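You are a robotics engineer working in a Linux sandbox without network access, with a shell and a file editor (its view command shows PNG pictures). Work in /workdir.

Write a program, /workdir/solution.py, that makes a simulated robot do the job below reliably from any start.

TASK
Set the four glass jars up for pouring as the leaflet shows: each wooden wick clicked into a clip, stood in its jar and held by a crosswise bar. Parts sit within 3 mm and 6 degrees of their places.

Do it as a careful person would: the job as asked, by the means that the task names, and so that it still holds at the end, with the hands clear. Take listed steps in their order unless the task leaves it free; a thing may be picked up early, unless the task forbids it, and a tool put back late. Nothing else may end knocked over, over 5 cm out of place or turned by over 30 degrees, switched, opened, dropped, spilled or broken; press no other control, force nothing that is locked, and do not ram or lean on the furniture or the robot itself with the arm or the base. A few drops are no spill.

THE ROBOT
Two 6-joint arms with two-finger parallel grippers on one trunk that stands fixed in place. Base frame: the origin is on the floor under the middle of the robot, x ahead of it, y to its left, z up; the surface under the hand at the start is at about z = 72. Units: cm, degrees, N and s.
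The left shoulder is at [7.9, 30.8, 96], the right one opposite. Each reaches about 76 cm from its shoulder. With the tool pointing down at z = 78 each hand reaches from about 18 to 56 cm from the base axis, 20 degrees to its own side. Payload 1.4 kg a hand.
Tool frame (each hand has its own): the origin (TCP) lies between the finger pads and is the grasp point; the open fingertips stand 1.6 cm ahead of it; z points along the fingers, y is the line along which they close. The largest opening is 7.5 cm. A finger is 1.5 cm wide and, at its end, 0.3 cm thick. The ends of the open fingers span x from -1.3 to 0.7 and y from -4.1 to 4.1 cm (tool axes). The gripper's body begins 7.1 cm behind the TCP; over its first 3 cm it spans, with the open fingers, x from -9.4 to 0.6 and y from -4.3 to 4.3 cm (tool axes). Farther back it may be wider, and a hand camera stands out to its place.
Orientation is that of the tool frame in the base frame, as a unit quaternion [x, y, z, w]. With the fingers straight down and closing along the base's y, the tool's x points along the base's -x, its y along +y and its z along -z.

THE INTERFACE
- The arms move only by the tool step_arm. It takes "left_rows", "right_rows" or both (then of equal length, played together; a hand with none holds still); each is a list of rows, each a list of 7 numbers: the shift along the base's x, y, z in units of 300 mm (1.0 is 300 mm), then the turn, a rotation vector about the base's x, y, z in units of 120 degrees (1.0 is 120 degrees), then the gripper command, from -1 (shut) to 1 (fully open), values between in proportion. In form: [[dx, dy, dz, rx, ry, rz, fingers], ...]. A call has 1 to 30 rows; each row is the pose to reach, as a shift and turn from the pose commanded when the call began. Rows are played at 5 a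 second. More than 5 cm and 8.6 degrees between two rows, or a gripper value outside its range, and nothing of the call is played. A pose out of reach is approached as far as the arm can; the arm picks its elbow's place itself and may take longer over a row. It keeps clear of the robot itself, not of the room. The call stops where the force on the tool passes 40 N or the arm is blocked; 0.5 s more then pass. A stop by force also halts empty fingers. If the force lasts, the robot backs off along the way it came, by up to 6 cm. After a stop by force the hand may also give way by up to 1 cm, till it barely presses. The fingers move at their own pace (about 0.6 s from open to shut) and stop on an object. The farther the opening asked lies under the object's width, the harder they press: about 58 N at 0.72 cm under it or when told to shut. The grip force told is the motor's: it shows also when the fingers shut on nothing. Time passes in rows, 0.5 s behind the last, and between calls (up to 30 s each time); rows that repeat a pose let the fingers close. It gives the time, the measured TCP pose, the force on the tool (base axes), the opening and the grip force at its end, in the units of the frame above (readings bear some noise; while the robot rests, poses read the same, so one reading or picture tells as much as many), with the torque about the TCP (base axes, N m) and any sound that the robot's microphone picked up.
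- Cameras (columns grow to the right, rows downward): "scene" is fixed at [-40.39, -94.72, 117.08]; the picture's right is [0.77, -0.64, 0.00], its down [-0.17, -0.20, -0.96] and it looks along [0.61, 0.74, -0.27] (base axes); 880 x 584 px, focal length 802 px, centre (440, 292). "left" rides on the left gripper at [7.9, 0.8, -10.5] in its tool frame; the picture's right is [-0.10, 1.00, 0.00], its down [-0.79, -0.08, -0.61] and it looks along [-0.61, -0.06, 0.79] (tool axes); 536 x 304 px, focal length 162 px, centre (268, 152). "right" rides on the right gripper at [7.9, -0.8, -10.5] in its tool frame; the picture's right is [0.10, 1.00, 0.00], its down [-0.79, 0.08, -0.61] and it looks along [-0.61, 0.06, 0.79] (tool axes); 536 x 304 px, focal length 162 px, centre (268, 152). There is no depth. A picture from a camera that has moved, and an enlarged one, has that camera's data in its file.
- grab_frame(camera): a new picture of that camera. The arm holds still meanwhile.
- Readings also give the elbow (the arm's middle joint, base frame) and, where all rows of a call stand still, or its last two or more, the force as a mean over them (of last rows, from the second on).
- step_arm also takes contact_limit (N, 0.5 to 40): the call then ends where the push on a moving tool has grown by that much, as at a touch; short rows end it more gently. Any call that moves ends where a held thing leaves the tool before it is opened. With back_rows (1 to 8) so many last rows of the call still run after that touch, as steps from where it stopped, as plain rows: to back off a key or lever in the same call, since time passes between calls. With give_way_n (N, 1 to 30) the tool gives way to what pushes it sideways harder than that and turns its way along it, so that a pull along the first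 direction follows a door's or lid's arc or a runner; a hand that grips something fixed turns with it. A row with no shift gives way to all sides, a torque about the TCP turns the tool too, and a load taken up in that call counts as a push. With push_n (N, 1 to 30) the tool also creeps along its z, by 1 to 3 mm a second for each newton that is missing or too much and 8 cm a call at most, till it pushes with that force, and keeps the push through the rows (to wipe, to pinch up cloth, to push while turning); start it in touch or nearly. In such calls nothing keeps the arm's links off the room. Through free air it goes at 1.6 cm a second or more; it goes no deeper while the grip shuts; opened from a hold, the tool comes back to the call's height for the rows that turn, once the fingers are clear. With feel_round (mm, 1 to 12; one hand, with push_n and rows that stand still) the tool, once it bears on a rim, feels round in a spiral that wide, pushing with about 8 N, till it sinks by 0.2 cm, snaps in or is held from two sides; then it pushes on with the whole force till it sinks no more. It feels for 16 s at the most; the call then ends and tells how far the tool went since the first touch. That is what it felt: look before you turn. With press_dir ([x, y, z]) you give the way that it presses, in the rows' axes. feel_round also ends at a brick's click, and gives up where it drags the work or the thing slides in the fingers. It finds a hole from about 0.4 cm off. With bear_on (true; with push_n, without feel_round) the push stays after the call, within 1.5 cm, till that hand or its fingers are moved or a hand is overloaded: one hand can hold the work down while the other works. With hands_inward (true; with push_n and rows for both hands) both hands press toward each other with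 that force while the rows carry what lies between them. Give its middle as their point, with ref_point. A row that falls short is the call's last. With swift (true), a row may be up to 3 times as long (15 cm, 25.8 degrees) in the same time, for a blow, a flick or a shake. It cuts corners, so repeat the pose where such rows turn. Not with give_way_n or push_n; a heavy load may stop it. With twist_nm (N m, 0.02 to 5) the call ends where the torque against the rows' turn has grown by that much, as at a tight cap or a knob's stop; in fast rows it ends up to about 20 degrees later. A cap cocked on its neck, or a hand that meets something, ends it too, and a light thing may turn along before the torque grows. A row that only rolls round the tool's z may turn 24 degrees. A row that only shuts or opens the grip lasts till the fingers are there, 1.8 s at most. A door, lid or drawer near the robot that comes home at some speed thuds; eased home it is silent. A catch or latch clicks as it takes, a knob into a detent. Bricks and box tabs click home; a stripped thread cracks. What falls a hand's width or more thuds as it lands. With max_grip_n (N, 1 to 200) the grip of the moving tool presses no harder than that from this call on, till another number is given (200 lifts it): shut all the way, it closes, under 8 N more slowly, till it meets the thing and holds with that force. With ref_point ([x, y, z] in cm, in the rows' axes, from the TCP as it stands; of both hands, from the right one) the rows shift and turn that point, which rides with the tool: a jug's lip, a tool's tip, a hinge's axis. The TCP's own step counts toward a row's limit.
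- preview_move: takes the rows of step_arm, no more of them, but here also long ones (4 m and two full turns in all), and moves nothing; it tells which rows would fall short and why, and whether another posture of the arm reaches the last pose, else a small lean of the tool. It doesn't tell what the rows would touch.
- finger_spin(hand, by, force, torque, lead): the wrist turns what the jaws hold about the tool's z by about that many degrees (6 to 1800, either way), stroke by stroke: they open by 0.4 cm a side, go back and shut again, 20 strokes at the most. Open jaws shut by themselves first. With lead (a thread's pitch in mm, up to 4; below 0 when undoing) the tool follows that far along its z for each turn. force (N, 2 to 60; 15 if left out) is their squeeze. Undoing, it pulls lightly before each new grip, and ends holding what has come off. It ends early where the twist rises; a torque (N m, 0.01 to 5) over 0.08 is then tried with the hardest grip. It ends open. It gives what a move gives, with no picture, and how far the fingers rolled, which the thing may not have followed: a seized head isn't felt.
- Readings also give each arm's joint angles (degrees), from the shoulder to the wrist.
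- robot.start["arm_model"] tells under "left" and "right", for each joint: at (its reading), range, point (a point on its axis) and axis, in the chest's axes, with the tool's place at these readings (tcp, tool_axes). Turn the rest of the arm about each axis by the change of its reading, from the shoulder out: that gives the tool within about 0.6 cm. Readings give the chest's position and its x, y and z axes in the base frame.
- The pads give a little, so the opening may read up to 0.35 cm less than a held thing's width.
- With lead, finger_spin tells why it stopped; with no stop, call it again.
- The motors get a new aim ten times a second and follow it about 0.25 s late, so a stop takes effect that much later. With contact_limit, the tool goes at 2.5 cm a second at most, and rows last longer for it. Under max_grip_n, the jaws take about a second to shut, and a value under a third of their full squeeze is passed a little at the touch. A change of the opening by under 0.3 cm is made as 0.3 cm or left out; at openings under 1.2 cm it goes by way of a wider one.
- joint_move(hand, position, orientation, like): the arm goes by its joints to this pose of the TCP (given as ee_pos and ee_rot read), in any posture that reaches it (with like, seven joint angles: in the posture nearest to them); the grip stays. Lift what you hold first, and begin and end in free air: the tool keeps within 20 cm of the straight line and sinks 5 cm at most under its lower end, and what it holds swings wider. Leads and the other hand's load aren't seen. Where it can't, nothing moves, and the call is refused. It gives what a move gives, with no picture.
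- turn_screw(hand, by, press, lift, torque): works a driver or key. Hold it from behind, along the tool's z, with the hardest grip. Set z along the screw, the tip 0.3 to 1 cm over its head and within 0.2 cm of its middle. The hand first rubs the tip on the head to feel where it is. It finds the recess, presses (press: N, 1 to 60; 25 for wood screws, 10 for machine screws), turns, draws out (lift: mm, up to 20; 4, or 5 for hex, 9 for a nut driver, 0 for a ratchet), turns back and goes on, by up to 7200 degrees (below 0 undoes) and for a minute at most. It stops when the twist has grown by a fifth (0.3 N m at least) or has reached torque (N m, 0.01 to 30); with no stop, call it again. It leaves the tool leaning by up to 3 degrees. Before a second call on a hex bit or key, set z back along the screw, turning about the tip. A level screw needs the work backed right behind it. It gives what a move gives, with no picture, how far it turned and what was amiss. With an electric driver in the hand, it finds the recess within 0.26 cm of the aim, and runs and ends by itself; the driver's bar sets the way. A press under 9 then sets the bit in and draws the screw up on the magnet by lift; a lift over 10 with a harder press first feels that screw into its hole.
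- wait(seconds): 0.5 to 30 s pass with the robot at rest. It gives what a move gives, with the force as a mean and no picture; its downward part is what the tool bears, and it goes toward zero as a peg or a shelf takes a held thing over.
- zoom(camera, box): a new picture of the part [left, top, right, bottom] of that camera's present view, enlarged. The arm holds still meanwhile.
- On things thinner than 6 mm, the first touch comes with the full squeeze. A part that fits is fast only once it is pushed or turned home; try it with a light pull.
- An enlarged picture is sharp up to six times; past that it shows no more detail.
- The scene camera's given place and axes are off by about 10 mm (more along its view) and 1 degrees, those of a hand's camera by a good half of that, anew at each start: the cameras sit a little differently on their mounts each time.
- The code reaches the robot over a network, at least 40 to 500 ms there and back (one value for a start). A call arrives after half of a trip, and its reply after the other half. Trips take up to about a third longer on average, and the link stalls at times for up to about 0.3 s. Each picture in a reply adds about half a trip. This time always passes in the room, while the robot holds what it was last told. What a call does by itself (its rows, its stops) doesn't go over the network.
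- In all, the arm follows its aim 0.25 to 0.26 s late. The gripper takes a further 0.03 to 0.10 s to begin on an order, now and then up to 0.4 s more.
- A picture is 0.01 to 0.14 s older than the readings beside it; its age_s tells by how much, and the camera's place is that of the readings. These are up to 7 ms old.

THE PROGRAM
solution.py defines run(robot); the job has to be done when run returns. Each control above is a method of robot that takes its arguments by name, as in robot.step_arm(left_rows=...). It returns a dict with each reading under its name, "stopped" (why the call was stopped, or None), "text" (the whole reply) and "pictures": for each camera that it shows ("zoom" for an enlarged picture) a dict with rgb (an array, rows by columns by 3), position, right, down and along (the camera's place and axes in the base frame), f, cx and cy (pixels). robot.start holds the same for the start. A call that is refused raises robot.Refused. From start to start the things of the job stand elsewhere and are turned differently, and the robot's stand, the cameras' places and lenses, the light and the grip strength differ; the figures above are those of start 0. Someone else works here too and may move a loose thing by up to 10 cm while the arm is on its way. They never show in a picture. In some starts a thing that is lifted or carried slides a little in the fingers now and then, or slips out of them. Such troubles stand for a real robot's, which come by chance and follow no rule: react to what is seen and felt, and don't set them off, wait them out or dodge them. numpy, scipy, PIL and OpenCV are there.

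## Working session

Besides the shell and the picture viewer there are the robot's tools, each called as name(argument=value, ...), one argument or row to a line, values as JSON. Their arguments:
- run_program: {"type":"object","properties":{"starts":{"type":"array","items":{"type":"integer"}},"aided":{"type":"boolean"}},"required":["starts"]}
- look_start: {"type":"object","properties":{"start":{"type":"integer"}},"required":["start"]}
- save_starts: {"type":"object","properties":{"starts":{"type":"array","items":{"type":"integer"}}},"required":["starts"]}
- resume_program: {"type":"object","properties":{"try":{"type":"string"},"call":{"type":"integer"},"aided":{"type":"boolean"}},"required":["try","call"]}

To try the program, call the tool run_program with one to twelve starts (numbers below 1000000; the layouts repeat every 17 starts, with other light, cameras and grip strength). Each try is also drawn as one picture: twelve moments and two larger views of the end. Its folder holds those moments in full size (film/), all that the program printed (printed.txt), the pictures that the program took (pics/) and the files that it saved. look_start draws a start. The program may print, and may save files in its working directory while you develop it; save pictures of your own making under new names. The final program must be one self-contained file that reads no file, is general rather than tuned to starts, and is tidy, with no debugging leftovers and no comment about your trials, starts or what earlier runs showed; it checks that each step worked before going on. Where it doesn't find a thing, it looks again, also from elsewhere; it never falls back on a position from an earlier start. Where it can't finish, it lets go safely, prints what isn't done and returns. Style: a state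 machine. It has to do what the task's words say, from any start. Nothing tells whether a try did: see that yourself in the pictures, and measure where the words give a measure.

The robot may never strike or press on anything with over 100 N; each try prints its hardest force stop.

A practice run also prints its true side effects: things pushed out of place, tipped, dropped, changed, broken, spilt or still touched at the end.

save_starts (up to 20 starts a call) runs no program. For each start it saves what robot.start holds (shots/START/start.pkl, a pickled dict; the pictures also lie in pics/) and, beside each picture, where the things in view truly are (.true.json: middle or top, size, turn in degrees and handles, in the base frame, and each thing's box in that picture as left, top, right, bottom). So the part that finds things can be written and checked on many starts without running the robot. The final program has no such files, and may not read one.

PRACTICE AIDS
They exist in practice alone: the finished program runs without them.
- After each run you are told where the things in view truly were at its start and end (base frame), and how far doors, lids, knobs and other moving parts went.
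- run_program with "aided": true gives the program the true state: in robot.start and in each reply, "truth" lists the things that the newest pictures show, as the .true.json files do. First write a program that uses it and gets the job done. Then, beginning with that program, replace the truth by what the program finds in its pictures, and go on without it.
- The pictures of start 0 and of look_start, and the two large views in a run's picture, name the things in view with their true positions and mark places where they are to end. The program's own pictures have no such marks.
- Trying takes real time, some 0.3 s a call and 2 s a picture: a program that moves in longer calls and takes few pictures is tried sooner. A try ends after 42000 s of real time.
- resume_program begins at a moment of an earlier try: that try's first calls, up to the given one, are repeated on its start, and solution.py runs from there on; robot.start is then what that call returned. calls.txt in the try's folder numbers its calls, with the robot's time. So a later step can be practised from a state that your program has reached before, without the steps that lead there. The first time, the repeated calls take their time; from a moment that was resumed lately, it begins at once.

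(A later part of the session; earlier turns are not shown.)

```bash
cd /workdir && cat src/scene.py src/dbg.py build.sh dev.py dm.py dz.py
```

```text
@dataclass(eq=False)
class Thing:
    kind: Kind
    place: np.ndarray
    pocket: int = None                          # the pocket at which it has been put
    done: bool = False                          # it was seen to sit there as it should
    tried: list = field(default_factory=list)   # the grasps with which something went wrong

    @property
    def corners(self):
        return apply(self.place, self.kind.shape.corners)

    @property
    def middle(self):
        return apply(self.place, self.kind.bulk[3] / 2 * Z)

    @property
    def fallen(self):
        return tilt(self.place) > 45

    def hover(self, grasp):
        """The pose of the tool from which it comes down to a grasp."""
        way = Z if self.fallen else self.place[:3, 2]
        return pose(None, way * self.kind.hover) @ self.place @ grasp.tool


def distances(points, place, bulk):
    """How far points lie from a box with rounded upright edges."""
    length, width, rounding, height = bulk
    local = apply(inverse(place), points)
    beside = np.linalg.norm(np.maximum(np.abs(local[..., :2]) - (length, width), 0), axis=-1) - rounding
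    return np.hypot(np.maximum(beside, 0), np.maximum(np.abs(local[..., 2] - height / 2) - height / 2, 0))


def hull_points(kind):
    """Points all round a thing, in its own frame; the first twelve are its footprint."""
    length, width, rounding, height = kind.bulk
    ring = circle(0, 0, 0, 1, 12)[0]
    ring = ring * rounding + np.clip(ring * 1.5, -1, 1) * (length, width, 0)
    return np.vstack([ring + z * Z for z in np.linspace(0, height, 2 + int(height / 2.5))])


class Scene:
    """What is known of the things on the table."""
    TRUNK = shift(0, 0, 60), (17.8, 60, 0, 27.5)

    def __init__(self):
        self.kit, self.jig = None, None
        self.things, self.lost = [], []
        self.stands, self.blocked = [], []  # where jars stood on the tray; spots at which nothing could be set down

    def missing(self, kind):
        """How many things of a kind are not known to lie anywhere."""
        if kind is STALK:
            return min(self.missing(WICK), self.missing(CLIP))
        return 4 - sum(thing.kind is kind or thing.kind is STALK and kind in (WICK, CLIP) for thing in self.things)

    def enter(self, kind, place):
        """A thing is seen at this pose. Gives it as it is known, or None if another thing takes up that room."""
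        new = Thing(kind, place)
        for thing in self.things + self.lost:
            if distances(new.middle, thing.place, thing.kind.bulk) < 0.5:
                if thing.kind is kind:
                    new = thing
                    break
                if thing in self.things and (thing.kind is not JAR or thing.pocket is None):
                    return None
        if not new.done:
            new.place, new.pocket = place, self.pocket_at(place[:3, 3])
        if new not in self.things:
            self.things.append(new)
        self.lost = [thing for thing in self.lost if thing is not new]
        return new

    def loose(self, kind):
        return [thing for thing in self.things if thing.kind is kind and not thing.done]

    def at_pocket(self, kind, pocket):
        return next((thing for thing in self.things if thing.kind is kind and thing.pocket == pocket), None)

    def inserts(self, pocket):
        """The wick and the bar that have been put at a pocket."""
        return [thing for thing in self.things if thing.pocket == pocket and thing.kind in (STALK, BAR)]

    def seated(self, kind, pocket):
        return any(thing.kind is kind and thing.pocket == pocket and thing.done for thing in self.things)

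    def ready_clips(self):
        return [clip for clip in self.loose(CLIP) if tilt(clip.place) < 4 and len(clip.tried) < 2]

    def racked(self, thing):
        return thing.kind is WICK and distances(apply(thing.place, Z), self.kit.place, KIT.bulk) == 0

    def seat(self, kind, pocket):
        """Where a thing belongs in a pocket: crosswise to the jig."""
        return self.jig.place @ upright(Jig.POCKETS[pocket], 0, Jig.FLOOR + kind.seat, 90)

    def pocket_at(self, point):
        """The pocket that a point lies over, or None."""
        return next((k for k in range(4) if apart(self.seat(JAR, k), pose(None, point)) < Jar.RADIUS), None)

    def floor(self, kind, point):
        """The height at which a thing stands at a point."""
        pocket = self.pocket_at(point)
        if pocket is not None:
            return self.seat(STALK if kind is CLIP else kind, pocket)[2, 3]
        return TABLE + Jig.TOP if self.beside_jig(point) == 0 else self.ground(point)

    def homes(self, kind):
        """The places off the table where a thing that is missed may yet stand."""
        if kind is WICK:
            return [self.kit.place @ shift(0, y, MAT) for y in Kit.SLOTS]
        return [self.seat(kind, k) for k in range(4) if kind is not CLIP and not self.at_pocket(kind, k)]

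    def inset(self, points):
        """How far inside the mat's rim points lie."""
        x, y, _ = apply(inverse(self.kit.place), points).T
        return np.minimum(np.minimum(x - Kit.NEAR, Kit.FAR - x), Kit.SIDE - np.abs(y))

    def ground(self, points):
        return TABLE + MAT * (self.inset(points) > 0)

    def beside_jig(self, point):
        """How far a point lies beside the jig."""
        return float(distances(np.r_[point[:2], TABLE], self.jig.place, JIG.bulk))

    def bases(self, point):
        """The jig and the mat, the nearer one first."""
        return (self.kit, self.jig) if -self.inset(point) < self.beside_jig(point) else (self.jig, self.kit)

    def move_base(self, base, place):
        """The jig or the mat has been moved, with all that stands on it."""
        change = place @ inverse(base.place)
        for thing in self.things:
            if thing.pocket is not None if base is self.jig else self.inset(thing.middle) > 0:
                thing.place = change @ thing.place
        base.place = place

    def clearance(self, points, skip=()):
        """How near points come to what stands on the table, to the leaflet behind the rack or to the robot's trunk."""
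        boxes = [(thing.place, thing.kind.bulk) for thing in self.things + [self.kit, self.jig] if thing not in skip]
        boxes += [(self.kit.place @ pose(turn(Y, 15), (6, 9, 0)), (2, 24, 0, 34)), self.TRUNK]
        return min(distances(points, place, bulk).min() for place, bulk in boxes)


class Planner:
    """Weighs the ways to take and to put a thing: which hand, turned how, leaning how far."""
    RELAY = 3.0

    def __init__(self, scene, hands):
        self.scene, self.hands = scene, hands

    def effort(self, hand, place, opening, rise, skip):
        """The cost of working at this pose of the tool and coming down to it by rise."""
        points = apply(place, hand_points(opening))
        if hand.stretch(place) > 54 or np.min(points[:, 2] - self.scene.ground(points)) < 0:
            return math.inf
        room = min(self.scene.clearance(points + z * Z, skip) for z in (0, rise / 2, rise))
        if room < 0.15:
            return math.inf
        blind = max(Scene.TRUNK[1][0] - (place @ hand.mount)[0, 3], 0)
        cost = hand.strain(raised(place, rise)) + 2 * max(1.2 - room, 0) ** 2 + 0.3 * blind
        return cost if math.isinf(cost) else (cost + hand.strain(place)) / 2

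    def grasps(self, hand, thing):
        """(cost, grasp) for each way to take a thing."""
        kind, options = thing.kind, []
        for grasp in kind.grasps:
            place = thing.place @ grasp.tool
            limit = 50 if kind is JAR and not thing.fallen else 125
            if thing.fallen == (grasp.release is not None) and place[2, 2] < -0.5 and hand.aside(place) < limit:
                options.append((grasp.cost + self.effort(hand, place, grasp.opening, kind.hover, [thing]), grasp))
        return sorted((option for option in options if option[0] < math.inf), key=lambda option: option[0])

    def putting(self, hand, kind, grasp, target, rise, skip):
        """(cost, target as turned) for the best way to put a thing there."""
        options = [(math.inf, target)]
        for yaw in kind.turns:
            place = target @ pose(turn(Z, yaw)) @ (np.eye(4) if grasp.release is None else grasp.release)
            aside = hand.aside(place @ grasp.tool)
            if aside < (70 if kind is JAR and grasp.release is None else 125):
                effort = self.effort(hand, place @ grasp.tool, grasp.width + 1, rise, skip)
                options.append((effort + (aside / 200) ** 2, place))
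        return min(options, key=lambda option: option[0])

    def seating(self, hand, thing, grasp, pocket):
        """(cost, seat as turned) for putting a thing in its place at a pocket."""
        kind = STALK if thing.kind is WICK else thing.kind
        if kind is CLIP or grasp.release is not None:
            return math.inf, None
        skip = [thing] + [other for other in self.scene.things if other.pocket == pocket]
        return self.putting(hand, kind, grasp, self.scene.seat(kind, pocket), kind.approach, skip)

    def clicking(self, hand, wick, grasp, clips):
        """(cost, pose of the clip as turned, clip) for the best clip to click a wick into."""
        options = [(math.inf, None, None)]
        for clip in clips:
            cost, place = self.putting(hand, WICK, grasp, clip.place, 3.0, [wick, clip])
            cost += len(clip.tried) + hand.aside(place @ grasp.tool) / 120 + apart(place, self.scene.jig.place) / 20
            options.append((cost, place, clip))
        return min(options, key=lambda option: option[0])

    def righting(self, hand, thing, grasp):
        """The cost of setting a fallen thing up again by this grasp, where there is room."""
        scene, yaws = self.scene, (0,) if thing.kind is JAR else range(0, 180, 30)
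        places = [upright(36, 0.45 * hand.shoulder[1], TABLE + MAT, yaw) for yaw in yaws]
        skip = scene.things + [scene.kit, scene.jig]
        return min(self.putting(hand, thing.kind, grasp, place, 2.5, skip)[0] for place in places)

    def fetching(self, things, pocket):
        """(cost, hand, thing, grasp) for the best way to get one of the things on its way to a pocket."""
        choice = (math.inf, None, None, None)
        for thing in things:
            extra = len(thing.tried) + apart(thing.place, self.scene.seat(JAR, pocket)) / 25
            for hand in self.hands:
                for cost, grasp in self.grasps(hand, thing):
                    cost += extra + 2 * thing.tried.count(grasp)
                    if cost < choice[0] and thing.fallen:
                        cost += self.righting(hand, thing, grasp)
                    elif cost < choice[0] and thing.kind is WICK:
                        cost += self.clicking(hand, thing, grasp, self.scene.ready_clips())[0]
                    if cost < choice[0]:
                        cost += min(self.seating(hand, thing, grasp, pocket)[0], self.RELAY)
                    if cost < choice[0]:
                        choice = (cost, hand, thing, grasp)
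        return choice

    def spots(self, thing):
        """(cost, pose) of free and level places for a thing: on the mat, on the table to its left, or on the tray."""
        scene, kind, ring = self.scene, thing.kind, hull_points(thing.kind)[:12]
        least, places = {BAR: 1.2, JAR: 1.5}.get(kind, 0.9), list(scene.stands) if kind is JAR else []
        for x, y in np.mgrid[Kit.NEAR:-4:1.5, -8:33:1.5].reshape(2, -1).T:
            for yaw in (0,) if kind is JAR else range(0, 180, 30):
                local = upright(x, y, 0, yaw)
                place, inset = scene.kit.place @ local, scene.inset(apply(scene.kit.place @ local, ring))
                on_mat = inset.min() > (1.8 if kind is CLIP else 0.5)
                on_table = inset.max() < -0.9 and apply(local, ring)[:, 0].min() > Kit.NEAR - 1.5
                if on_mat or on_table and kind is not CLIP:
                    places.append(raised(place, MAT * on_mat))
        for place in places:
            room = scene.clearance(np.vstack([apply(place, ring), place[:3, 3]]), [thing])
            if room > least and all(apart(place, other) > 2.5 for other in scene.blocked):
                yield 0.5 * max(least + 1.5 - room, 0) + 0.3 * (scene.inset(place[:3, 3]) < 0), place

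    def onward(self, hand, thing, spot, pocket):
        """The cost of a hand's next step with a thing that has been set down on a spot."""
        stand_in = Thing(thing.kind, spot)
        if thing.kind is CLIP:
            return min(self.clicking(hand, None, grasp, [stand_in])[0] + grasp.cost for grasp in WICK.grasps[1:5])
        options = self.grasps(hand, stand_in)[:3]
        return min([cost + min(self.seating(hand, stand_in, grasp, pocket)[0], 8) for cost, grasp in options] + [50])

    def relaying(self, hand, thing, grasp, pocket):
        """(cost, pose) for the best place to set a thing down so that its next step is easy."""
        kind = thing.kind
        goal = self.scene.kit.place if kind is CLIP else self.scene.seat(JAR, pocket)
        nearest = min(self.hands, key=lambda other: np.linalg.norm(goal[:3, 3] - other.shoulder))
        other = next(other for other in self.hands if other is not hand)
        taker = nearest if kind is CLIP or grasp.release is not None else other
        takes = [g.tool for g in (WICK if kind is CLIP else kind).grasps if g.release is None and g.cost < 0.3]
        release = np.eye(4) if grasp.release is None else grasp.release

        def guess(spot):
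            turns = (spot[1] @ pose(turn(Z, yaw)) @ release @ grasp.tool for yaw in kind.turns)
            stretches = min(map(hand.stretch, turns)), min(taker.stretch(spot[1] @ take) for take in takes)
            return spot[0] + sum(max(stretch - 47, 0) ** 2 / 10 for stretch in stretches)

        choice = (math.inf, None)
        for rank, (cost, spot) in enumerate(sorted(self.spots(thing), key=guess)):
            if rank > 15 and choice[0] < self.RELAY or rank > 150 and choice[0] < 50:
                break
            effort, place = self.putting(hand, kind, grasp, spot, 2.5, [thing])
            if cost + effort < choice[0]:
                cost += effort + self.onward(taker, thing, spot, pocket)
                choice = min(choice, (cost, place), key=lambda option: option[0])
        return choice

import pickle
np.set_printoptions(precision=2,suppress=True,linewidth=200)
class DBG:
    n=0; calls=0; robot=None; f=None; clock=0
def deg(g): return np.r_[g[:3],np.degrees(g[3:])]
def pz(t): return np.r_[t[:3,3],np.degrees(np.cross(Z,t[:3,2])[:2]),heading(t)]
def note(*a):
    if DBG.f is None: DBG.f=open('dbg.txt','w')
    print('[%d c%d]'%(DBG.n,DBG.calls),*[round(float(x),2) if isinstance(x,(float,np.floating)) else x for x in a],file=DBG.f,flush=True)
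def pack(view): return dict(rgb=view.rgb,eye=view.eye,f=view.f,centre=view.centre,hidden=view.hidden,told=view.told)
def show(name,view,*items,keep=True):
    DBG.n+=1; im=view.rgb[:,:,::-1].copy()
    for (shape,place),col in zip(items,[(0,255,0),(255,255,0),(0,255,255),(255,0,255)]*9):
        for u in traces(view,shape,place)[1]: cv2.circle(im,tuple(int(round(x*16)) for x in u),8,col,-1,cv2.LINE_AA,4)
    cv2.putText(im,'%d %s'%(DBG.n,name),(4,298),0,0.5,(0,255,255),1)
    cv2.imwrite('d%03d.jpg'%DBG.n,im,[1,90])
    if keep:
        d=pack(view); d['rgb']=cv2.imencode('.png',view.rgb)[1]; d['hidden']=cv2.imencode('.png',view.hidden)[1]
        with open('views.pkl','ab') as f: pickle.dump((DBG.n,name,d,[(type(s).__name__,p) for s,p in items]),f)
class Spy:
    def __init__(s,robot): s.r=robot; s.start=robot.start; s.Refused=robot.Refused; s.calls=0; s.truth=robot.start.get('truth')
    def __getattr__(s,name):
        def call(**k):
            o=getattr(s.r,name)(**k); s.calls+=1; DBG.clock=o.get('clock',DBG.clock); DBG.calls=s.calls
            if o.get('truth'): s.truth=o['truth']
            odd=[l[:200] for l in o['text'].split('\n') if l.strip() and not l.startswith(('clock','left_','right_','chest','left joints','right joints'))]
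            if o['stopped'] or (odd and name not in ('zoom','grab_frame')) or [l for l in odd if 'sound' in l or 'hear' in l]: note('REPLY',name,o['stopped'],odd,[k for k in o if not k.startswith(('clock','left_','right_','chest','text','stopped','pictures','truth'))])
            return o
        return call
#!/bin/bash
# ./build.sh [extra parts]  : debug build;   ./build.sh final : stripped build
cd /workdir; P="geo arm view shape models hand scene sight job"
if [ "$1" = final ]; then for p in $P; do grep -v '#D$' src/$p.py; done > solution.py
else for p in $P dbg "$@"; do cat src/$p.py; done > solution.py; fi
python3 -m py_compile solution.py
import pickle,json,glob,os,sys
def load(*parts):
    for p in parts: exec(compile(open(f'/workdir/src/{p}.py').read(),p,'exec'),globals())
load('geo','arm','view','shape')
np.set_printoptions(precision=2,suppress=True,linewidth=200)
def pic(path):
    p=json.load(open(path+'.json')); p['rgb']=cv2.imread(path+'.png')[:,:,::-1].copy(); return p
def draw(view,shape,place,im=None,k=2,col=(0,255,0)):
    if im is None: im=cv2.resize(view.rgb[:,:,::-1],None,fx=k,fy=k,interpolation=cv2.INTER_CUBIC)
    _,px,_=traces(view,shape,place)
    for u in px: cv2.circle(im,tuple(int(round(x*16)) for x in (u+.5)*k-.5),14,col,-1,cv2.LINE_AA,4)
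    return im
def tile(ims,cols,name='m'):
    h=max(i.shape[0] for i in ims);w=max(i.shape[1] for i in ims)
    ims=[np.pad(i,((0,h-i.shape[0]),(0,w-i.shape[1]),(0,0))) for i in ims]
    while len(ims)%cols: ims.append(np.zeros_like(ims[0]))
    cv2.imwrite(f'/workdir/v/{name}.jpg',np.vstack([np.hstack(ims[i:i+cols]) for i in range(0,len(ims),cols)]),[1,92])
def deg(g): return np.r_[g[:3],np.degrees(g[3:])]
def shapefit(make,p0,items,spread=(2,2,2,5,5,5),rounds=5,reach=3,sp=None):
    """items: list of [views,place]; joint fit of shape parameters and places"""
    from scipy.optimize import least_squares
    p=np.array(p0,float)
    for it in range(rounds):
        sh=make(p); obs=[]
        for i,(views,pl) in enumerate(items):
            pl=items[i][1]=track(views,sh,pl,spread,(reach,2)).place
            for v in views:
                pts,px,n=traces(v,sh,pl)
                idx=np.array([np.abs(sh.points-q).sum(1).argmin() for q in pts])
                off,st=edges_near(v,px,n,reach,0.8)
                w=(st/(st+.03))**2*np.exp(-.5*(off/(reach*.5))**2); b=w.argmax(1); a=np.arange(len(b))
                obs.append((i,v,idx,px+n*off[a,b][:,None],n,np.sqrt(w[a,b])))
        def res(x):
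            s=make(x[:len(p)]).points
            if len(s)!=len(sh.points): raise Exception('count')
            return np.concatenate([np.sum((v.project(apply(moved(items[i][1],x[len(p)+6*i:][:6]),s[idx]))-u)*n,1)*w for i,v,idx,u,n,w in obs]+[(x[:len(p)]-p0)*(sp if sp is not None else 3)]+[x[len(p):]*.5])
        o=least_squares(res,np.r_[p,np.zeros(6*len(items))],loss='soft_l1',f_scale=.4,max_nfev=8)
        p=o.x[:len(p)]
        for i in range(len(items)): items[i][1]=moved(items[i][1],o.x[len(p)+6*i:][:6])
    print('rms',np.std(o.fun).round(2),'p',np.round(p,3).tolist())
    return p
load('models','hand','scene','sight')
def note(*a): pass
def show(*a,**k): pass
def unpack(d):
    v=View(dict(rgb=d['rgb'],right=X,down=Y,along=Z,position=(0,0,0),f=d['f'],cx=d['centre'][0]+.5,cy=d['centre'][1]+.5)); v.eye=d['eye'].copy(); v.hidden=d['hidden'].copy(); return v
def bgr(v,mask=True,k=1):
    im=v.rgb[:,:,::-1].copy()
    if mask: cv2.drawContours(im,cv2.findContours(v.hidden,cv2.RETR_LIST,cv2.CHAIN_APPROX_NONE)[0],-1,(255,0,255),1)
    return im if k==1 else cv2.resize(im,None,fx=k,fy=k,interpolation=cv2.INTER_CUBIC)
class Lazy(dict):
        s.path=path
        with open(path,'rb') as f:
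            while True:
                at=f.tell()
                try: n=pickle.load(f)[0]
                except EOFError: break
                dict.__setitem__(s,n,at)
    def __getitem__(s,n):
        with open(s.path,'rb') as f:
            f.seek(dict.__getitem__(s,n)); n,name,d,items=pickle.load(f)
        d['rgb']=cv2.imdecode(d['rgb'],1); d['hidden']=cv2.imdecode(d['hidden'],0); return unpack(d),name,items
def views(run): return Lazy(sorted(glob.glob(f"/workdir/runs/{run}*"))[0]+'/views.pkl')
import sys,glob,cv2,numpy as np
# dm.py run first last [cols] : montage of debug pictures
d=glob.glob(f'/workdir/runs/{sys.argv[1]}*')[0]; ns=[]
for a in sys.argv[2].split(','):
    p=[int(x) for x in a.split('-')]; ns+=list(range(p[0],p[-1]+1))
cols=int(sys.argv[3]) if len(sys.argv)>3 else 3
ims=[cv2.imread(f'{d}/d{n:03d}.jpg') for n in ns]; ims=[cv2.resize(i,(536,304)) for i in ims if i is not None]
while len(ims)%cols: ims.append(np.zeros_like(ims[0]))
cv2.imwrite('/workdir/v/m.jpg',np.vstack([np.hstack(ims[i:i+cols]) for i in range(0,len(ims),cols)]),[1,90])
import sys
from dev import *
# dz.py run list cols k [raw] : enlarged raw debug views
V=views(sys.argv[1]); ns=[]
for a in sys.argv[2].split(','):
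    p=[int(x) for x in a.split('-')]; ns+=list(range(p[0],p[-1]+1))
k=float(sys.argv[4]); crop=int(sys.argv[5]) if len(sys.argv)>5 else 0; ims=[]
for n in ns:
    v,name,it=V[n]; im=v.rgb[:,crop:536-crop,::-1]; im=np.clip(im*min(2,200/np.percentile(im,98)),0,255).astype(np.uint8)
    im=cv2.resize(im,None,fx=k,fy=k,interpolation=cv2.INTER_CUBIC); cv2.putText(im,'%d %s'%(n,name),(4,16),0,.5,(0,255,255)); ims.append(im)
tile(ims,int(sys.argv[3]))
```

```bash
cd /workdir && ls runs | tail -12 && grep -nE "==|TROUBLE|REPLY|RESULT|load |chosen" runs/030_start54/dbg.txt | cut -c1-220 | head -150
```

```text
029_start36
029_start38
029_start40
029_start42
029_start43
029_start7
030_start46
030_start47
030_start48
030_start49
030_start50
030_start54
1:[0 c0] == explore 0
46:[11 c19] == choose 9.8
47:[11 c19] == search 9.8
58:[18 c27] == resume 23.6
59:[18 c27] == choose 23.6
60:[18 c27] chosen 3 left jar 1.7 [41.26 40.85 72.47  0.06 -0.29 -0.  ] lean 20.0
61:[18 c27] == fetch 23.6
75:[22 c37] == deliver 40.9
76:[23 c38] load jar 0.82 93 [-0.03  0.01  0.01  0.15  0.29 -0.  ] in hand [ 0.08  0.03  0.02 -0.31  0.68  0.11] width 5.5
78:[23 c38] == install 40.9
82:[25 c41] load jar 0.8 93 [-0.01  0.    0.   -0.1   0.08  0.  ] in hand [ 0.09  0.03  0.01 -0.19  0.68  0.07] width 5.5
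95:[29 c52] load jar 0.8 36 [-0.02  0.    0.01 -0.09  0.13  0.  ] in hand [ 0.1   0.02  0.   -0.04  0.72  0.02] width 5.5
98:[29 c55] == inspect 65.8
101:[31 c57] RESULT jar 3 [-0.08  0.09  0.05] 0.48 0 True
102:[31 c57] == choose 65.8
103:[31 c57] == search 65.8
111:[38 c64] == resume 70.3
112:[38 c64] == choose 70.3
113:[38 c64] chosen 2 left jar 1.7 [41.5  48.89 72.5   0.14 -0.06 -0.  ] lean 20.0
114:[38 c64] == fetch 70.3
125:[41 c72] == deliver 84.7
126:[42 c73] load jar 0.83 92 [-0.01 -0.01  0.01 -0.21 -0.04  0.  ] in hand [ 0.1  -0.01  0.09  0.2   0.46 -0.07] width 5.46
128:[42 c73] == install 84.7
132:[44 c76] load jar 0.78 92 [-0.    0.01  0.    0.    0.03  0.  ] in hand [ 0.1  -0.01  0.08  0.23  0.47 -0.08] width 5.46
155:[50 c95] load jar 0.79 36 [ 0.    0.    0.01  0.04 -0.16  0.  ] in hand [ 0.1  -0.    0.07  0.08  0.43 -0.03] width 5.46
158:[50 c98] == inspect 120.2
161:[52 c100] RESULT jar 2 [-0.06  0.04  0.04] 0.29 0 True
162:[52 c100] == choose 120.2
163:[52 c100] == search 120.2
170:[59 c107] == resume 124.3
171:[59 c107] == choose 124.3
172:[59 c107] chosen 1 left jar 1.75 [32.25 48.98 72.59  0.18  0.4   0.  ] lean 12.0
173:[59 c107] == fetch 124.3
184:[62 c115] == deliver 140.1
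185:[63 c116] load jar 0.84 90 [-0.   -0.01  0.01  0.1   0.07 -0.  ] in hand [-0.07  0.    0.1  -0.09 -0.33  0.02] width 5.54
187:[63 c116] == install 140.1
191:[65 c120] load jar 0.77 90 [ 0.    0.01  0.    0.27 -0.18 -0.01] in hand [-0.07  0.01  0.09 -0.37 -0.17  0.08] width 5.54
202:[69 c129] load jar 0.73 36 [0.   0.02 0.01 0.08 0.03 0.  ] in hand [-0.05  0.02  0.08 -0.37 -0.09  0.08] width 5.54
205:[69 c132] == inspect 164.7
208:[71 c134] RESULT jar 1 [-0.02  0.02  0.04] 0.65 0 True
209:[71 c134] == choose 164.7
210:[71 c134] == search 164.7
216:[78 c141] == resume 168.8
217:[78 c141] == choose 168.8
218:[78 c141] chosen 0 left jar 1.66 [32.19 39.75 72.53  0.12  0.21  0.  ] lean 3.0
219:[78 c141] == fetch 168.8
230:[81 c149] == deliver 183.0
231:[82 c150] load jar 0.84 88 [-0.02 -0.01  0.01 -0.04 -0.11 -0.  ] in hand [-0.06 -0.01 -0.02  0.08 -0.83 -0.  ] width 5.5
233:[82 c150] == install 183.0
237:[84 c153] load jar 0.76 88 [-0.   -0.01  0.01 -0.09 -0.07 -0.  ] in hand [-0.06 -0.01 -0.03  0.19 -0.83 -0.01] width 5.5
248:[88 c162] load jar 0.68 34 [-0.    0.01  0.    0.04 -0.04 -0.  ] in hand [-0.06 -0.   -0.04  0.19 -0.88 -0.01] width 5.5
251:[88 c165] == inspect 203.0
254:[90 c167] RESULT jar 0 [-0.04  0.02  0.04] 0.39 0 True
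255:[90 c167] == choose 203.0
256:[90 c167] chosen 0 right wick 6.15 [ 44.02 -11.33  72.8    0.     0.    -0.33] lean 20.0
257:[90 c167] == pull 203.0
275:[96 c180] == deliver 221.7
276:[97 c181] load wick 0.72 101 [ 0.03  0.    0.    0.07 -0.07  0.19] in hand [ 0.06  0.    0.24 -0.13  0.02 -0.16] width 0.04
278:[99 c183] load wick 0.74 101 [ 0.    0.01 -0.    0.01 -0.   -0.12] in hand [ 0.06  0.01  0.25 -0.1   0.01 -0.04] width 0.04
279:[99 c183] == click 221.7
286:[103 c188] load wick 0.6 101 [ 0.01  0.01  0.    0.01 -0.07  0.05] in hand [ 0.04  0.    0.25 -0.06 -0.02 -0.11] width 0.04
308:[108 c201] REPLY step_arm None ['heard: snap'] ["right joints allow a turn about the tool's z of", 'heard']
312:[108 c205] == deliver 248.0
313:[109 c206] load clipped wick 0.72 250 [-0.02 -0.05  0.05 -0.01  0.14 -0.08] in hand [ 0.06  0.03  0.47 -0.15  0.04  0.01] width 0.04
315:[111 c208] load clipped wick 0.72 250 [-0.01 -0.03  0.05  0.01 -0.05 -0.01] in hand [ 0.07  0.02  0.42 -0.11  0.01  0.  ] width 0.04
318:[111 c208] == set_down 248.0
322:[113 c211] load clipped wick 0.7 250 [-0.07  0.03  0.07 -0.02  0.17 -0.12] in hand [0.12 0.01 0.33 0.03 0.16 0.08] width 0.04
327:[116 c216] load clipped wick 0.71 250 [-0.   -0.    0.02 -0.06 -0.1  -0.06] in hand [0.11 0.01 0.31 0.05 0.04 0.14] width 0.04
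333:[117 c220] == choose 265.0
334:[117 c220] chosen 0 left clipped wick 2.27 [ 38.1  -11.19  72.8    0.16  -0.08 -30.99] lean 20.0
335:[117 c220] == fetch 265.0
352:[121 c230] == deliver 282.2
353:[122 c231] load clipped wick 0.8 253 [-0.04  0.02  0.04  0.02  0.1  -0.02] in hand [ 0.08 -0.    0.11  0.04  0.14  0.  ] width 0.04
355:[124 c233] load clipped wick 0.79 253 [-0.02  0.01  0.03  0.02  0.   -0.02] in hand [0.09 0.   0.07 0.03 0.16 0.03] width 0.04
357:[124 c233] == install 282.2
361:[126 c236] load clipped wick 0.75 252 [-0.06  0.01  0.05  0.04  0.13  0.09] in hand [ 0.13  0.    0.   -0.03  0.28 -0.05] width 0.04
372:[131 c245] load clipped wick 0.72 253 [ 0.04 -0.01 -0.01 -0.06 -0.16 -0.03] in hand [ 0.09 -0.    0.03  0.03  0.12 -0.04] width 0.04
388:[136 c257] load clipped wick 0.73 253 [ 0.    0.   -0.    0.   -0.03  0.03] in hand [ 0.08 -0.    0.1   0.01  0.09 -0.06] width 0.04
392:[136 c260] == inspect 316.6
398:[138 c263] RESULT clipped wick 0 [0.06 0.02 0.  ] 0.34 -0.13 True
399:[138 c263] == choose 318.6
400:[138 c263] chosen 1 right wick 6.12 [ 43.99 -16.73  72.8    0.     0.    -0.33] lean 12.0
401:[138 c263] == pull 318.6
420:[144 c277] == deliver 339.1
421:[145 c278] load wick 0.73 94 [ 0.02  0.01 -0.   -0.02 -0.06  0.23] in hand [-0.06  0.01 -0.02 -0.03  0.13 -0.23] width 0.04
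423:[147 c280] load wick 0.64 93 [ 0.06  0.01  0.01  0.02 -0.21 -0.01] in hand [-0.13  0.02 -0.02 -0.05 -0.07 -0.21] width 0.04
424:[147 c280] == click 339.1
431:[151 c285] load wick 0.61 94 [-0.03 -0.02 -0.01 -0.15  0.08 -0.01] in hand [-0.09 -0.   -0.01  0.1   0.01 -0.23] width 0.04
457:[157 c301] REPLY step_arm None ['heard: snap'] ["right joints allow a turn about the tool's z of", 'heard']
461:[157 c305] == deliver 367.3
462:[158 c306] load clipped wick 0.72 242 [-0.06 -0.    0.05  0.19  0.17 -0.11] in hand [ 0.05 -0.   -0.06 -0.06  0.19 -0.08] width 0.04
464:[160 c308] load clipped wick 0.71 242 [-0.03 -0.    0.05  0.02  0.07 -0.03] in hand [ 0.07 -0.   -0.12 -0.06  0.25 -0.05] width 0.04
467:[160 c308] == set_down 367.3
471:[162 c311] load clipped wick 0.75 242 [-0.02  0.01  0.03 -0.13  0.1  -0.11] in hand [ 0.09 -0.01 -0.15  0.12  0.27  0.02] width 0.04
476:[165 c316] load clipped wick 0.73 242 [ 0.01 -0.01 -0.   -0.08 -0.04 -0.15] in hand [ 0.08 -0.01 -0.15  0.2   0.2   0.16] width 0.04
482:[166 c320] == choose 382.3
483:[166 c320] chosen 1 left clipped wick 1.64 [ 38.32 -11.13  72.8    0.3   -0.19 -31.11] lean 20.0
484:[166 c320] == fetch 382.3
508:[171 c335] == deliver 407.1
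509:[172 c336] load clipped wick 0.79 256 [-0.03  0.02  0.04  0.01  0.03 -0.03] in hand [0.15 0.   0.13 0.01 0.11 0.03] width 0.04
511:[174 c338] load clipped wick 0.79 256 [-0.01  0.01  0.03 -0.   -0.    0.02] in hand [0.16 0.   0.09 0.01 0.1  0.02] width 0.04
513:[174 c338] == install 407.1
517:[176 c341] load clipped wick 0.76 254 [-0.07  0.01  0.07  0.01  0.15  0.05] in hand [ 0.2   0.01  0.   -0.01  0.25 -0.03] width 0.04
530:[181 c352] load clipped wick 0.72 254 [ 0.04 -0.   -0.02  0.03 -0.15  0.02] in hand [ 0.17  0.01  0.04 -0.05  0.11 -0.04] width 0.04
540:[185 c359] load clipped wick 0.71 254 [ 0.   -0.   -0.01 -0.01 -0.01 -0.03] in hand [ 0.15  0.    0.11 -0.03  0.09 -0.02] width 0.04
544:[185 c362] == inspect 437.9
550:[187 c365] RESULT clipped wick 1 [-0.01  0.    0.  ] 0.39 -0.25 True
551:[187 c365] == choose 439.9
552:[187 c365] chosen 2 right wick 4.12 [ 43.96 -22.13  72.8    0.     0.    -0.33] lean 20.0
553:[187 c365] == pull 439.9
571:[193 c378] == deliver 458.6
572:[194 c379] load wick 0.72 98 [ 0.04  0.02  0.01  0.02 -0.16  0.07] in hand [-0.03  0.02  0.08 -0.05  0.45 -0.05] width 0.04
574:[196 c381] load wick 0.69 96 [ 0.04  0.    0.01 -0.03 -0.17  0.03] in hand [-0.07  0.02  0.09 -0.03  0.28 -0.1 ] width 0.04
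575:[196 c381] == click 458.6
582:[200 c386] load wick 0.7 98 [ 0.   -0.04 -0.01 -0.11  0.1  -0.02] in hand [-0.03  0.01  0.09 -0.09  0.42 -0.06] width 0.04
606:[206 c399] REPLY step_arm None ['heard: snap'] ["right joints allow a turn about the tool's z of", 'heard']
610:[206 c403] == deliver 484.4
611:[207 c404] load clipped wick 0.74 247 [-0.   -0.03  0.01  0.02  0.02 -0.07] in hand [ 0.04  0.01  0.11 -0.09  0.41  0.02] width 0.04
613:[209 c406] load clipped wick 0.73 247 [ 0.   -0.01  0.01  0.04 -0.01  0.01] in hand [ 0.04  0.01  0.1  -0.1   0.37  0.01] width 0.04
615:[209 c406] == install 484.4
619:[211 c409] load clipped wick 0.66 247 [-0.1   0.    0.09  0.08  0.27  0.14] in hand [ 0.11  0.   -0.02 -0.21  0.64 -0.1 ] width 0.04
633:[216 c421] load clipped wick 0.67 247 [ 0.01 -0.01  0.   -0.15 -0.1  -0.32] in hand [ 0.09 -0.   -0.02  0.04  0.54  0.15] width 0.04
643:[220 c428] load clipped wick 0.64 247 [-0.03  0.    0.04  0.01 -0.07 -0.05] in hand [0.04 0.01 0.16 0.04 0.46 0.2 ] width 0.04
647:[220 c431] == inspect 516.9
653:[222 c434] RESULT clipped wick 2 [-0.06 -0.04  0.  ] 0.22 -0.81 True
654:[222 c434] == choose 519.1
655:[222 c434] chosen 3 right wick 4.53 [ 43.93 -27.53  72.8    0.     0.    -0.33] lean 12.0
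656:[222 c434] == pull 519.1
669:[227 c444] == deliver 532.8
670:[228 c445] load wick 0.73 94 [ 0.    0.01 -0.01 -0.02 -0.    0.28] in hand [ 0.04  0.01 -0.07 -0.04  0.07 -0.28] width 0.04
672:[230 c447] load wick 0.74 94 [ 0.01 -0.   -0.01 -0.02 -0.03 -0.01] in hand [ 0.03  0.01 -0.06 -0.02  0.03 -0.28] width 0.04
673:[230 c447] == click 532.8
680:[234 c452] load wick 0.6 94 [-0.03  0.04 -0.01  0.03  0.15 -0.36] in hand [ 0.08  0.   -0.06  0.16  0.14  0.05] width 0.04
700:[239 c463] REPLY step_arm None ['heard: snap'] ["right joints allow a turn about the tool's z of", 'heard']
704:[239 c467] == deliver 555.4
705:[240 c468] load clipped wick 0.68 242 [-0.03  0.04  0.01  0.14  0.06 -0.3 ] in hand [ 0.14 -0.01 -0.17  0.2   0.29  0.35] width 0.04
707:[242 c470] load clipped wick 0.7 242 [-0.01  0.01  0.02  0.02  0.04  0.03] in hand [ 0.15 -0.01 -0.19  0.22  0.33  0.31] width 0.04
709:[242 c470] == install 555.4
713:[244 c473] load clipped wick 0.69 242 [-0.03  0.01  0.04  0.22  0.15  0.27] in hand [ 0.17 -0.   -0.23 -0.05  0.47  0.09] width 0.04
730:[250 c487] load clipped wick 0.62 242 [ 0.02 -0.01  0.01 -0.09 -0.04 -0.41] in hand [ 0.15 -0.01 -0.24  0.12  0.43  0.48] width 0.04
734:[250 c490] == inspect 583.0
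740:[252 c493] RESULT clipped wick 3 [ 0.13  0.07 -0.  ] 0.39 -1.77 True
741:[252 c493] == choose 585.0
742:[252 c493] chosen 0 right bar 6.02 [ 29.65 -16.63  72.8    0.06   0.03  -0.27] lean 3.0
743:[252 c493] == fetch 585.0
758:[256 c502] == deliver 598.0
759:[257 c503] load bar 0.61 102 [ 0.01 -0.01 -0.05 -0.18  0.14 -0.22] in hand [ 0.16 -0.01 -0.02  0.19  0.15  0.21] width 2.11
762:[257 c503] == set_down 598.0
767:[260 c507] load bar 0.78 102 [-0.04  0.04 -0.04 -0.01  0.78  0.29] in hand [ 0.12  0.03  0.03 -0.6   0.16 -0.06] width 2.11
774:[265 c514] load bar 0.73 100 [ 0.    0.01 -0.01  0.19 -0.14 -0.14] in hand [ 0.11  0.03  0.04 -0.46 -0.03  0.08] width 2.11
```

```bash
cd /workdir && sed -n '775,$p' runs/030_start54/dbg.txt | grep -nE "==|TROUBLE|REPLY|RESULT|chosen" | cut -c1-260 | head -70; cat runs/030_start54/printed.txt | head -40
```

```text
6:[266 c518] == choose 617.2
7:[266 c518] chosen 0 left bar 1.49 [24.74 -2.24 72.   -0.17  0.12 89.52] lean 12.0
8:[266 c518] == fetch 617.2
29:[271 c530] == deliver 641.0
32:[272 c531] == install 641.0
38:[274 c534] RESULT clipped wick 0 [0.05 0.03 0.  ] 0.33 -0.12 True
59:[280 c550] REPLY step_arm stopped in row 5 (left hand): the force on the tool passed its limit at 40 N (the readings are from after the stop); the commanded pose is now the measured one ['stops so far: 1, the hardest at 40 N', 'stopped in row 5 (left hand):
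60:[280 c550] TROUBLE the left arm stopped in row 5 (left hand): the force on the tool passed its limit at 40 N (the readings are from after the stop); the commanded pose is now the measured one
61:[280 c550] == recover 668.1
62:[280 c551] REPLY step_arm None ['stops so far: 1, the hardest at 40 N'] ["left joints allow a turn about the tool's z of", 'stops so far']
63:[280 c552] REPLY step_arm None ['stops so far: 1, the hardest at 40 N'] ["left joints allow a turn about the tool's z of", 'stops so far']
66:[281 c553] == resume 671.7
67:[281 c553] == deliver 671.7
70:[282 c554] == install 671.7
72:[282 c555] REPLY step_arm None ['stops so far: 1, the hardest at 40 N'] ["left joints allow a turn about the tool's z of", 'stops so far']
77:[284 c557] RESULT clipped wick 0 [0.05 0.03 0.  ] 0.33 -0.12 False
79:[284 c558] REPLY step_arm None ['stops so far: 1, the hardest at 40 N'] ["left joints allow a turn about the tool's z of", 'stops so far']
84:[286 c560] RESULT clipped wick 0 [0.05 0.03 0.  ] 0.33 -0.12 False
85:[286 c560] TROUBLE the wick does not stand ready for its bar
86:[286 c560] == recover 677.2
87:[286 c561] REPLY step_arm None ['stops so far: 1, the hardest at 40 N'] ["left joints allow a turn about the tool's z of", 'stops so far']
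88:[286 c562] REPLY step_arm None ['stops so far: 1, the hardest at 40 N'] ["left joints allow a turn about the tool's z of", 'stops so far']
91:[287 c563] == resume 681.7
92:[287 c563] == deliver 681.7
96:[288 c564] == set_down 681.7
98:[288 c565] REPLY step_arm None ['stops so far: 1, the hardest at 40 N'] ["left joints allow a turn about the tool's z of", 'stops so far']
102:[290 c568] REPLY step_arm None ['stops so far: 1, the hardest at 40 N'] ["left joints allow a turn about the tool's z of", 'stops so far']
106:[291 c570] REPLY step_arm None ['stops so far: 1, the hardest at 40 N'] ["left joints allow a turn about the tool's z of", 'stops so far']
111:[293 c573] REPLY step_arm None ['stops so far: 1, the hardest at 40 N'] ["left joints allow a turn about the tool's z of", 'stops so far']
112:[293 c574] REPLY step_arm None ['stops so far: 1, the hardest at 40 N'] ["left joints allow a turn about the tool's z of", 'stops so far']
113:[293 c575] REPLY step_arm None ['stops so far: 1, the hardest at 40 N'] ["left joints allow a turn about the tool's z of", 'stops so far']
117:[294 c576] == choose 703.9
118:[294 c576] chosen 0 left clipped wick 0.36 [37.42 24.77 73.55  0.29  0.16 -1.79] lean 12.0
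119:[294 c576] == fetch 703.9
121:[294 c577] REPLY step_arm None ['stops so far: 1, the hardest at 40 N'] ["left joints allow a turn about the tool's z of", 'stops so far']
126:[296 c579] TROUBLE a clipped wick is not where it was
127:[296 c579] == recover 709.3
128:[296 c580] REPLY step_arm None ['stops so far: 1, the hardest at 40 N'] ["left joints allow a turn about the tool's z of", 'stops so far']
129:[296 c581] REPLY step_arm None ['stops so far: 1, the hardest at 40 N'] ["left joints allow a turn about the tool's z of", 'stops so far']
130:[296 c582] REPLY step_arm None ['stops so far: 1, the hardest at 40 N'] ["left joints allow a turn about the tool's z of", 'stops so far']
132:[296 c582] == resume 715.1
133:[296 c582] == search 715.1
135:[296 c583] REPLY step_arm None ['stops so far: 1, the hardest at 40 N'] ["left joints allow a turn about the tool's z of", 'stops so far']
160:[306 c590] == resume 717.1
161:[306 c590] == choose 717.1
162:[306 c590] == search 717.1
164:[306 c591] REPLY step_arm None ['stops so far: 1, the hardest at 40 N'] ["left joints allow a turn about the tool's z of", 'stops so far']
167:[306 c592] REPLY step_arm None ['stops so far: 1, the hardest at 40 N'] ["right joints allow a turn about the tool's z of", 'stops so far']
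185:[314 c598] == resume 745.2
186:[314 c598] == choose 745.2
187:[314 c598] == search 745.2
189:[314 c599] REPLY step_arm None ['stops so far: 1, the hardest at 40 N'] ["right joints allow a turn about the tool's z of", 'stops so far']
192:[314 c600] REPLY step_arm None ['stops so far: 1, the hardest at 40 N'] ["left joints allow a turn about the tool's z of", 'stops so far']
207:[322 c606] == resume 761.7
208:[322 c606] == choose 761.7
209:[322 c606] == search 761.7
211:[322 c607] REPLY step_arm None ['stops so far: 1, the hardest at 40 N'] ["left joints allow a turn about the tool's z of", 'stops so far']
214:[322 c608] REPLY step_arm None ['stops so far: 1, the hardest at 40 N'] ["right joints allow a turn about the tool's z of", 'stops so far']
245:[333 c617] == resume 777.4
246:[333 c617] == choose 777.4
247:[333 c617] == search 777.4
249:[333 c618] REPLY step_arm None ['stops so far: 1, the hardest at 40 N'] ["right joints allow a turn about the tool's z of", 'stops so far']
263:[341 c624] == resume 789.2
264:[341 c624] == choose 789.2
265:[341 c624] == search 789.2
267:[341 c625] REPLY step_arm None ['stops so far: 1, the hardest at 40 N'] ["right joints allow a turn about the tool's z of", 'stops so far']
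270:[341 c626] REPLY step_arm None ['stops so far: 1, the hardest at 40 N'] ["left joints allow a turn about the tool's z of", 'stops so far']
302:[349 c632] == resume 802.7
303:[349 c632] == choose 802.7
304:[349 c632] == search 802.7
the left arm stopped in row 5 (left hand): the force on the tool passed its limit at 40 N (the readings are from after the stop); the commanded pose is now the measured one
the wick does not stand ready for its bar
a clipped wick is not where it was
not done: clipped wick at pocket 1, bar at pocket 1
```

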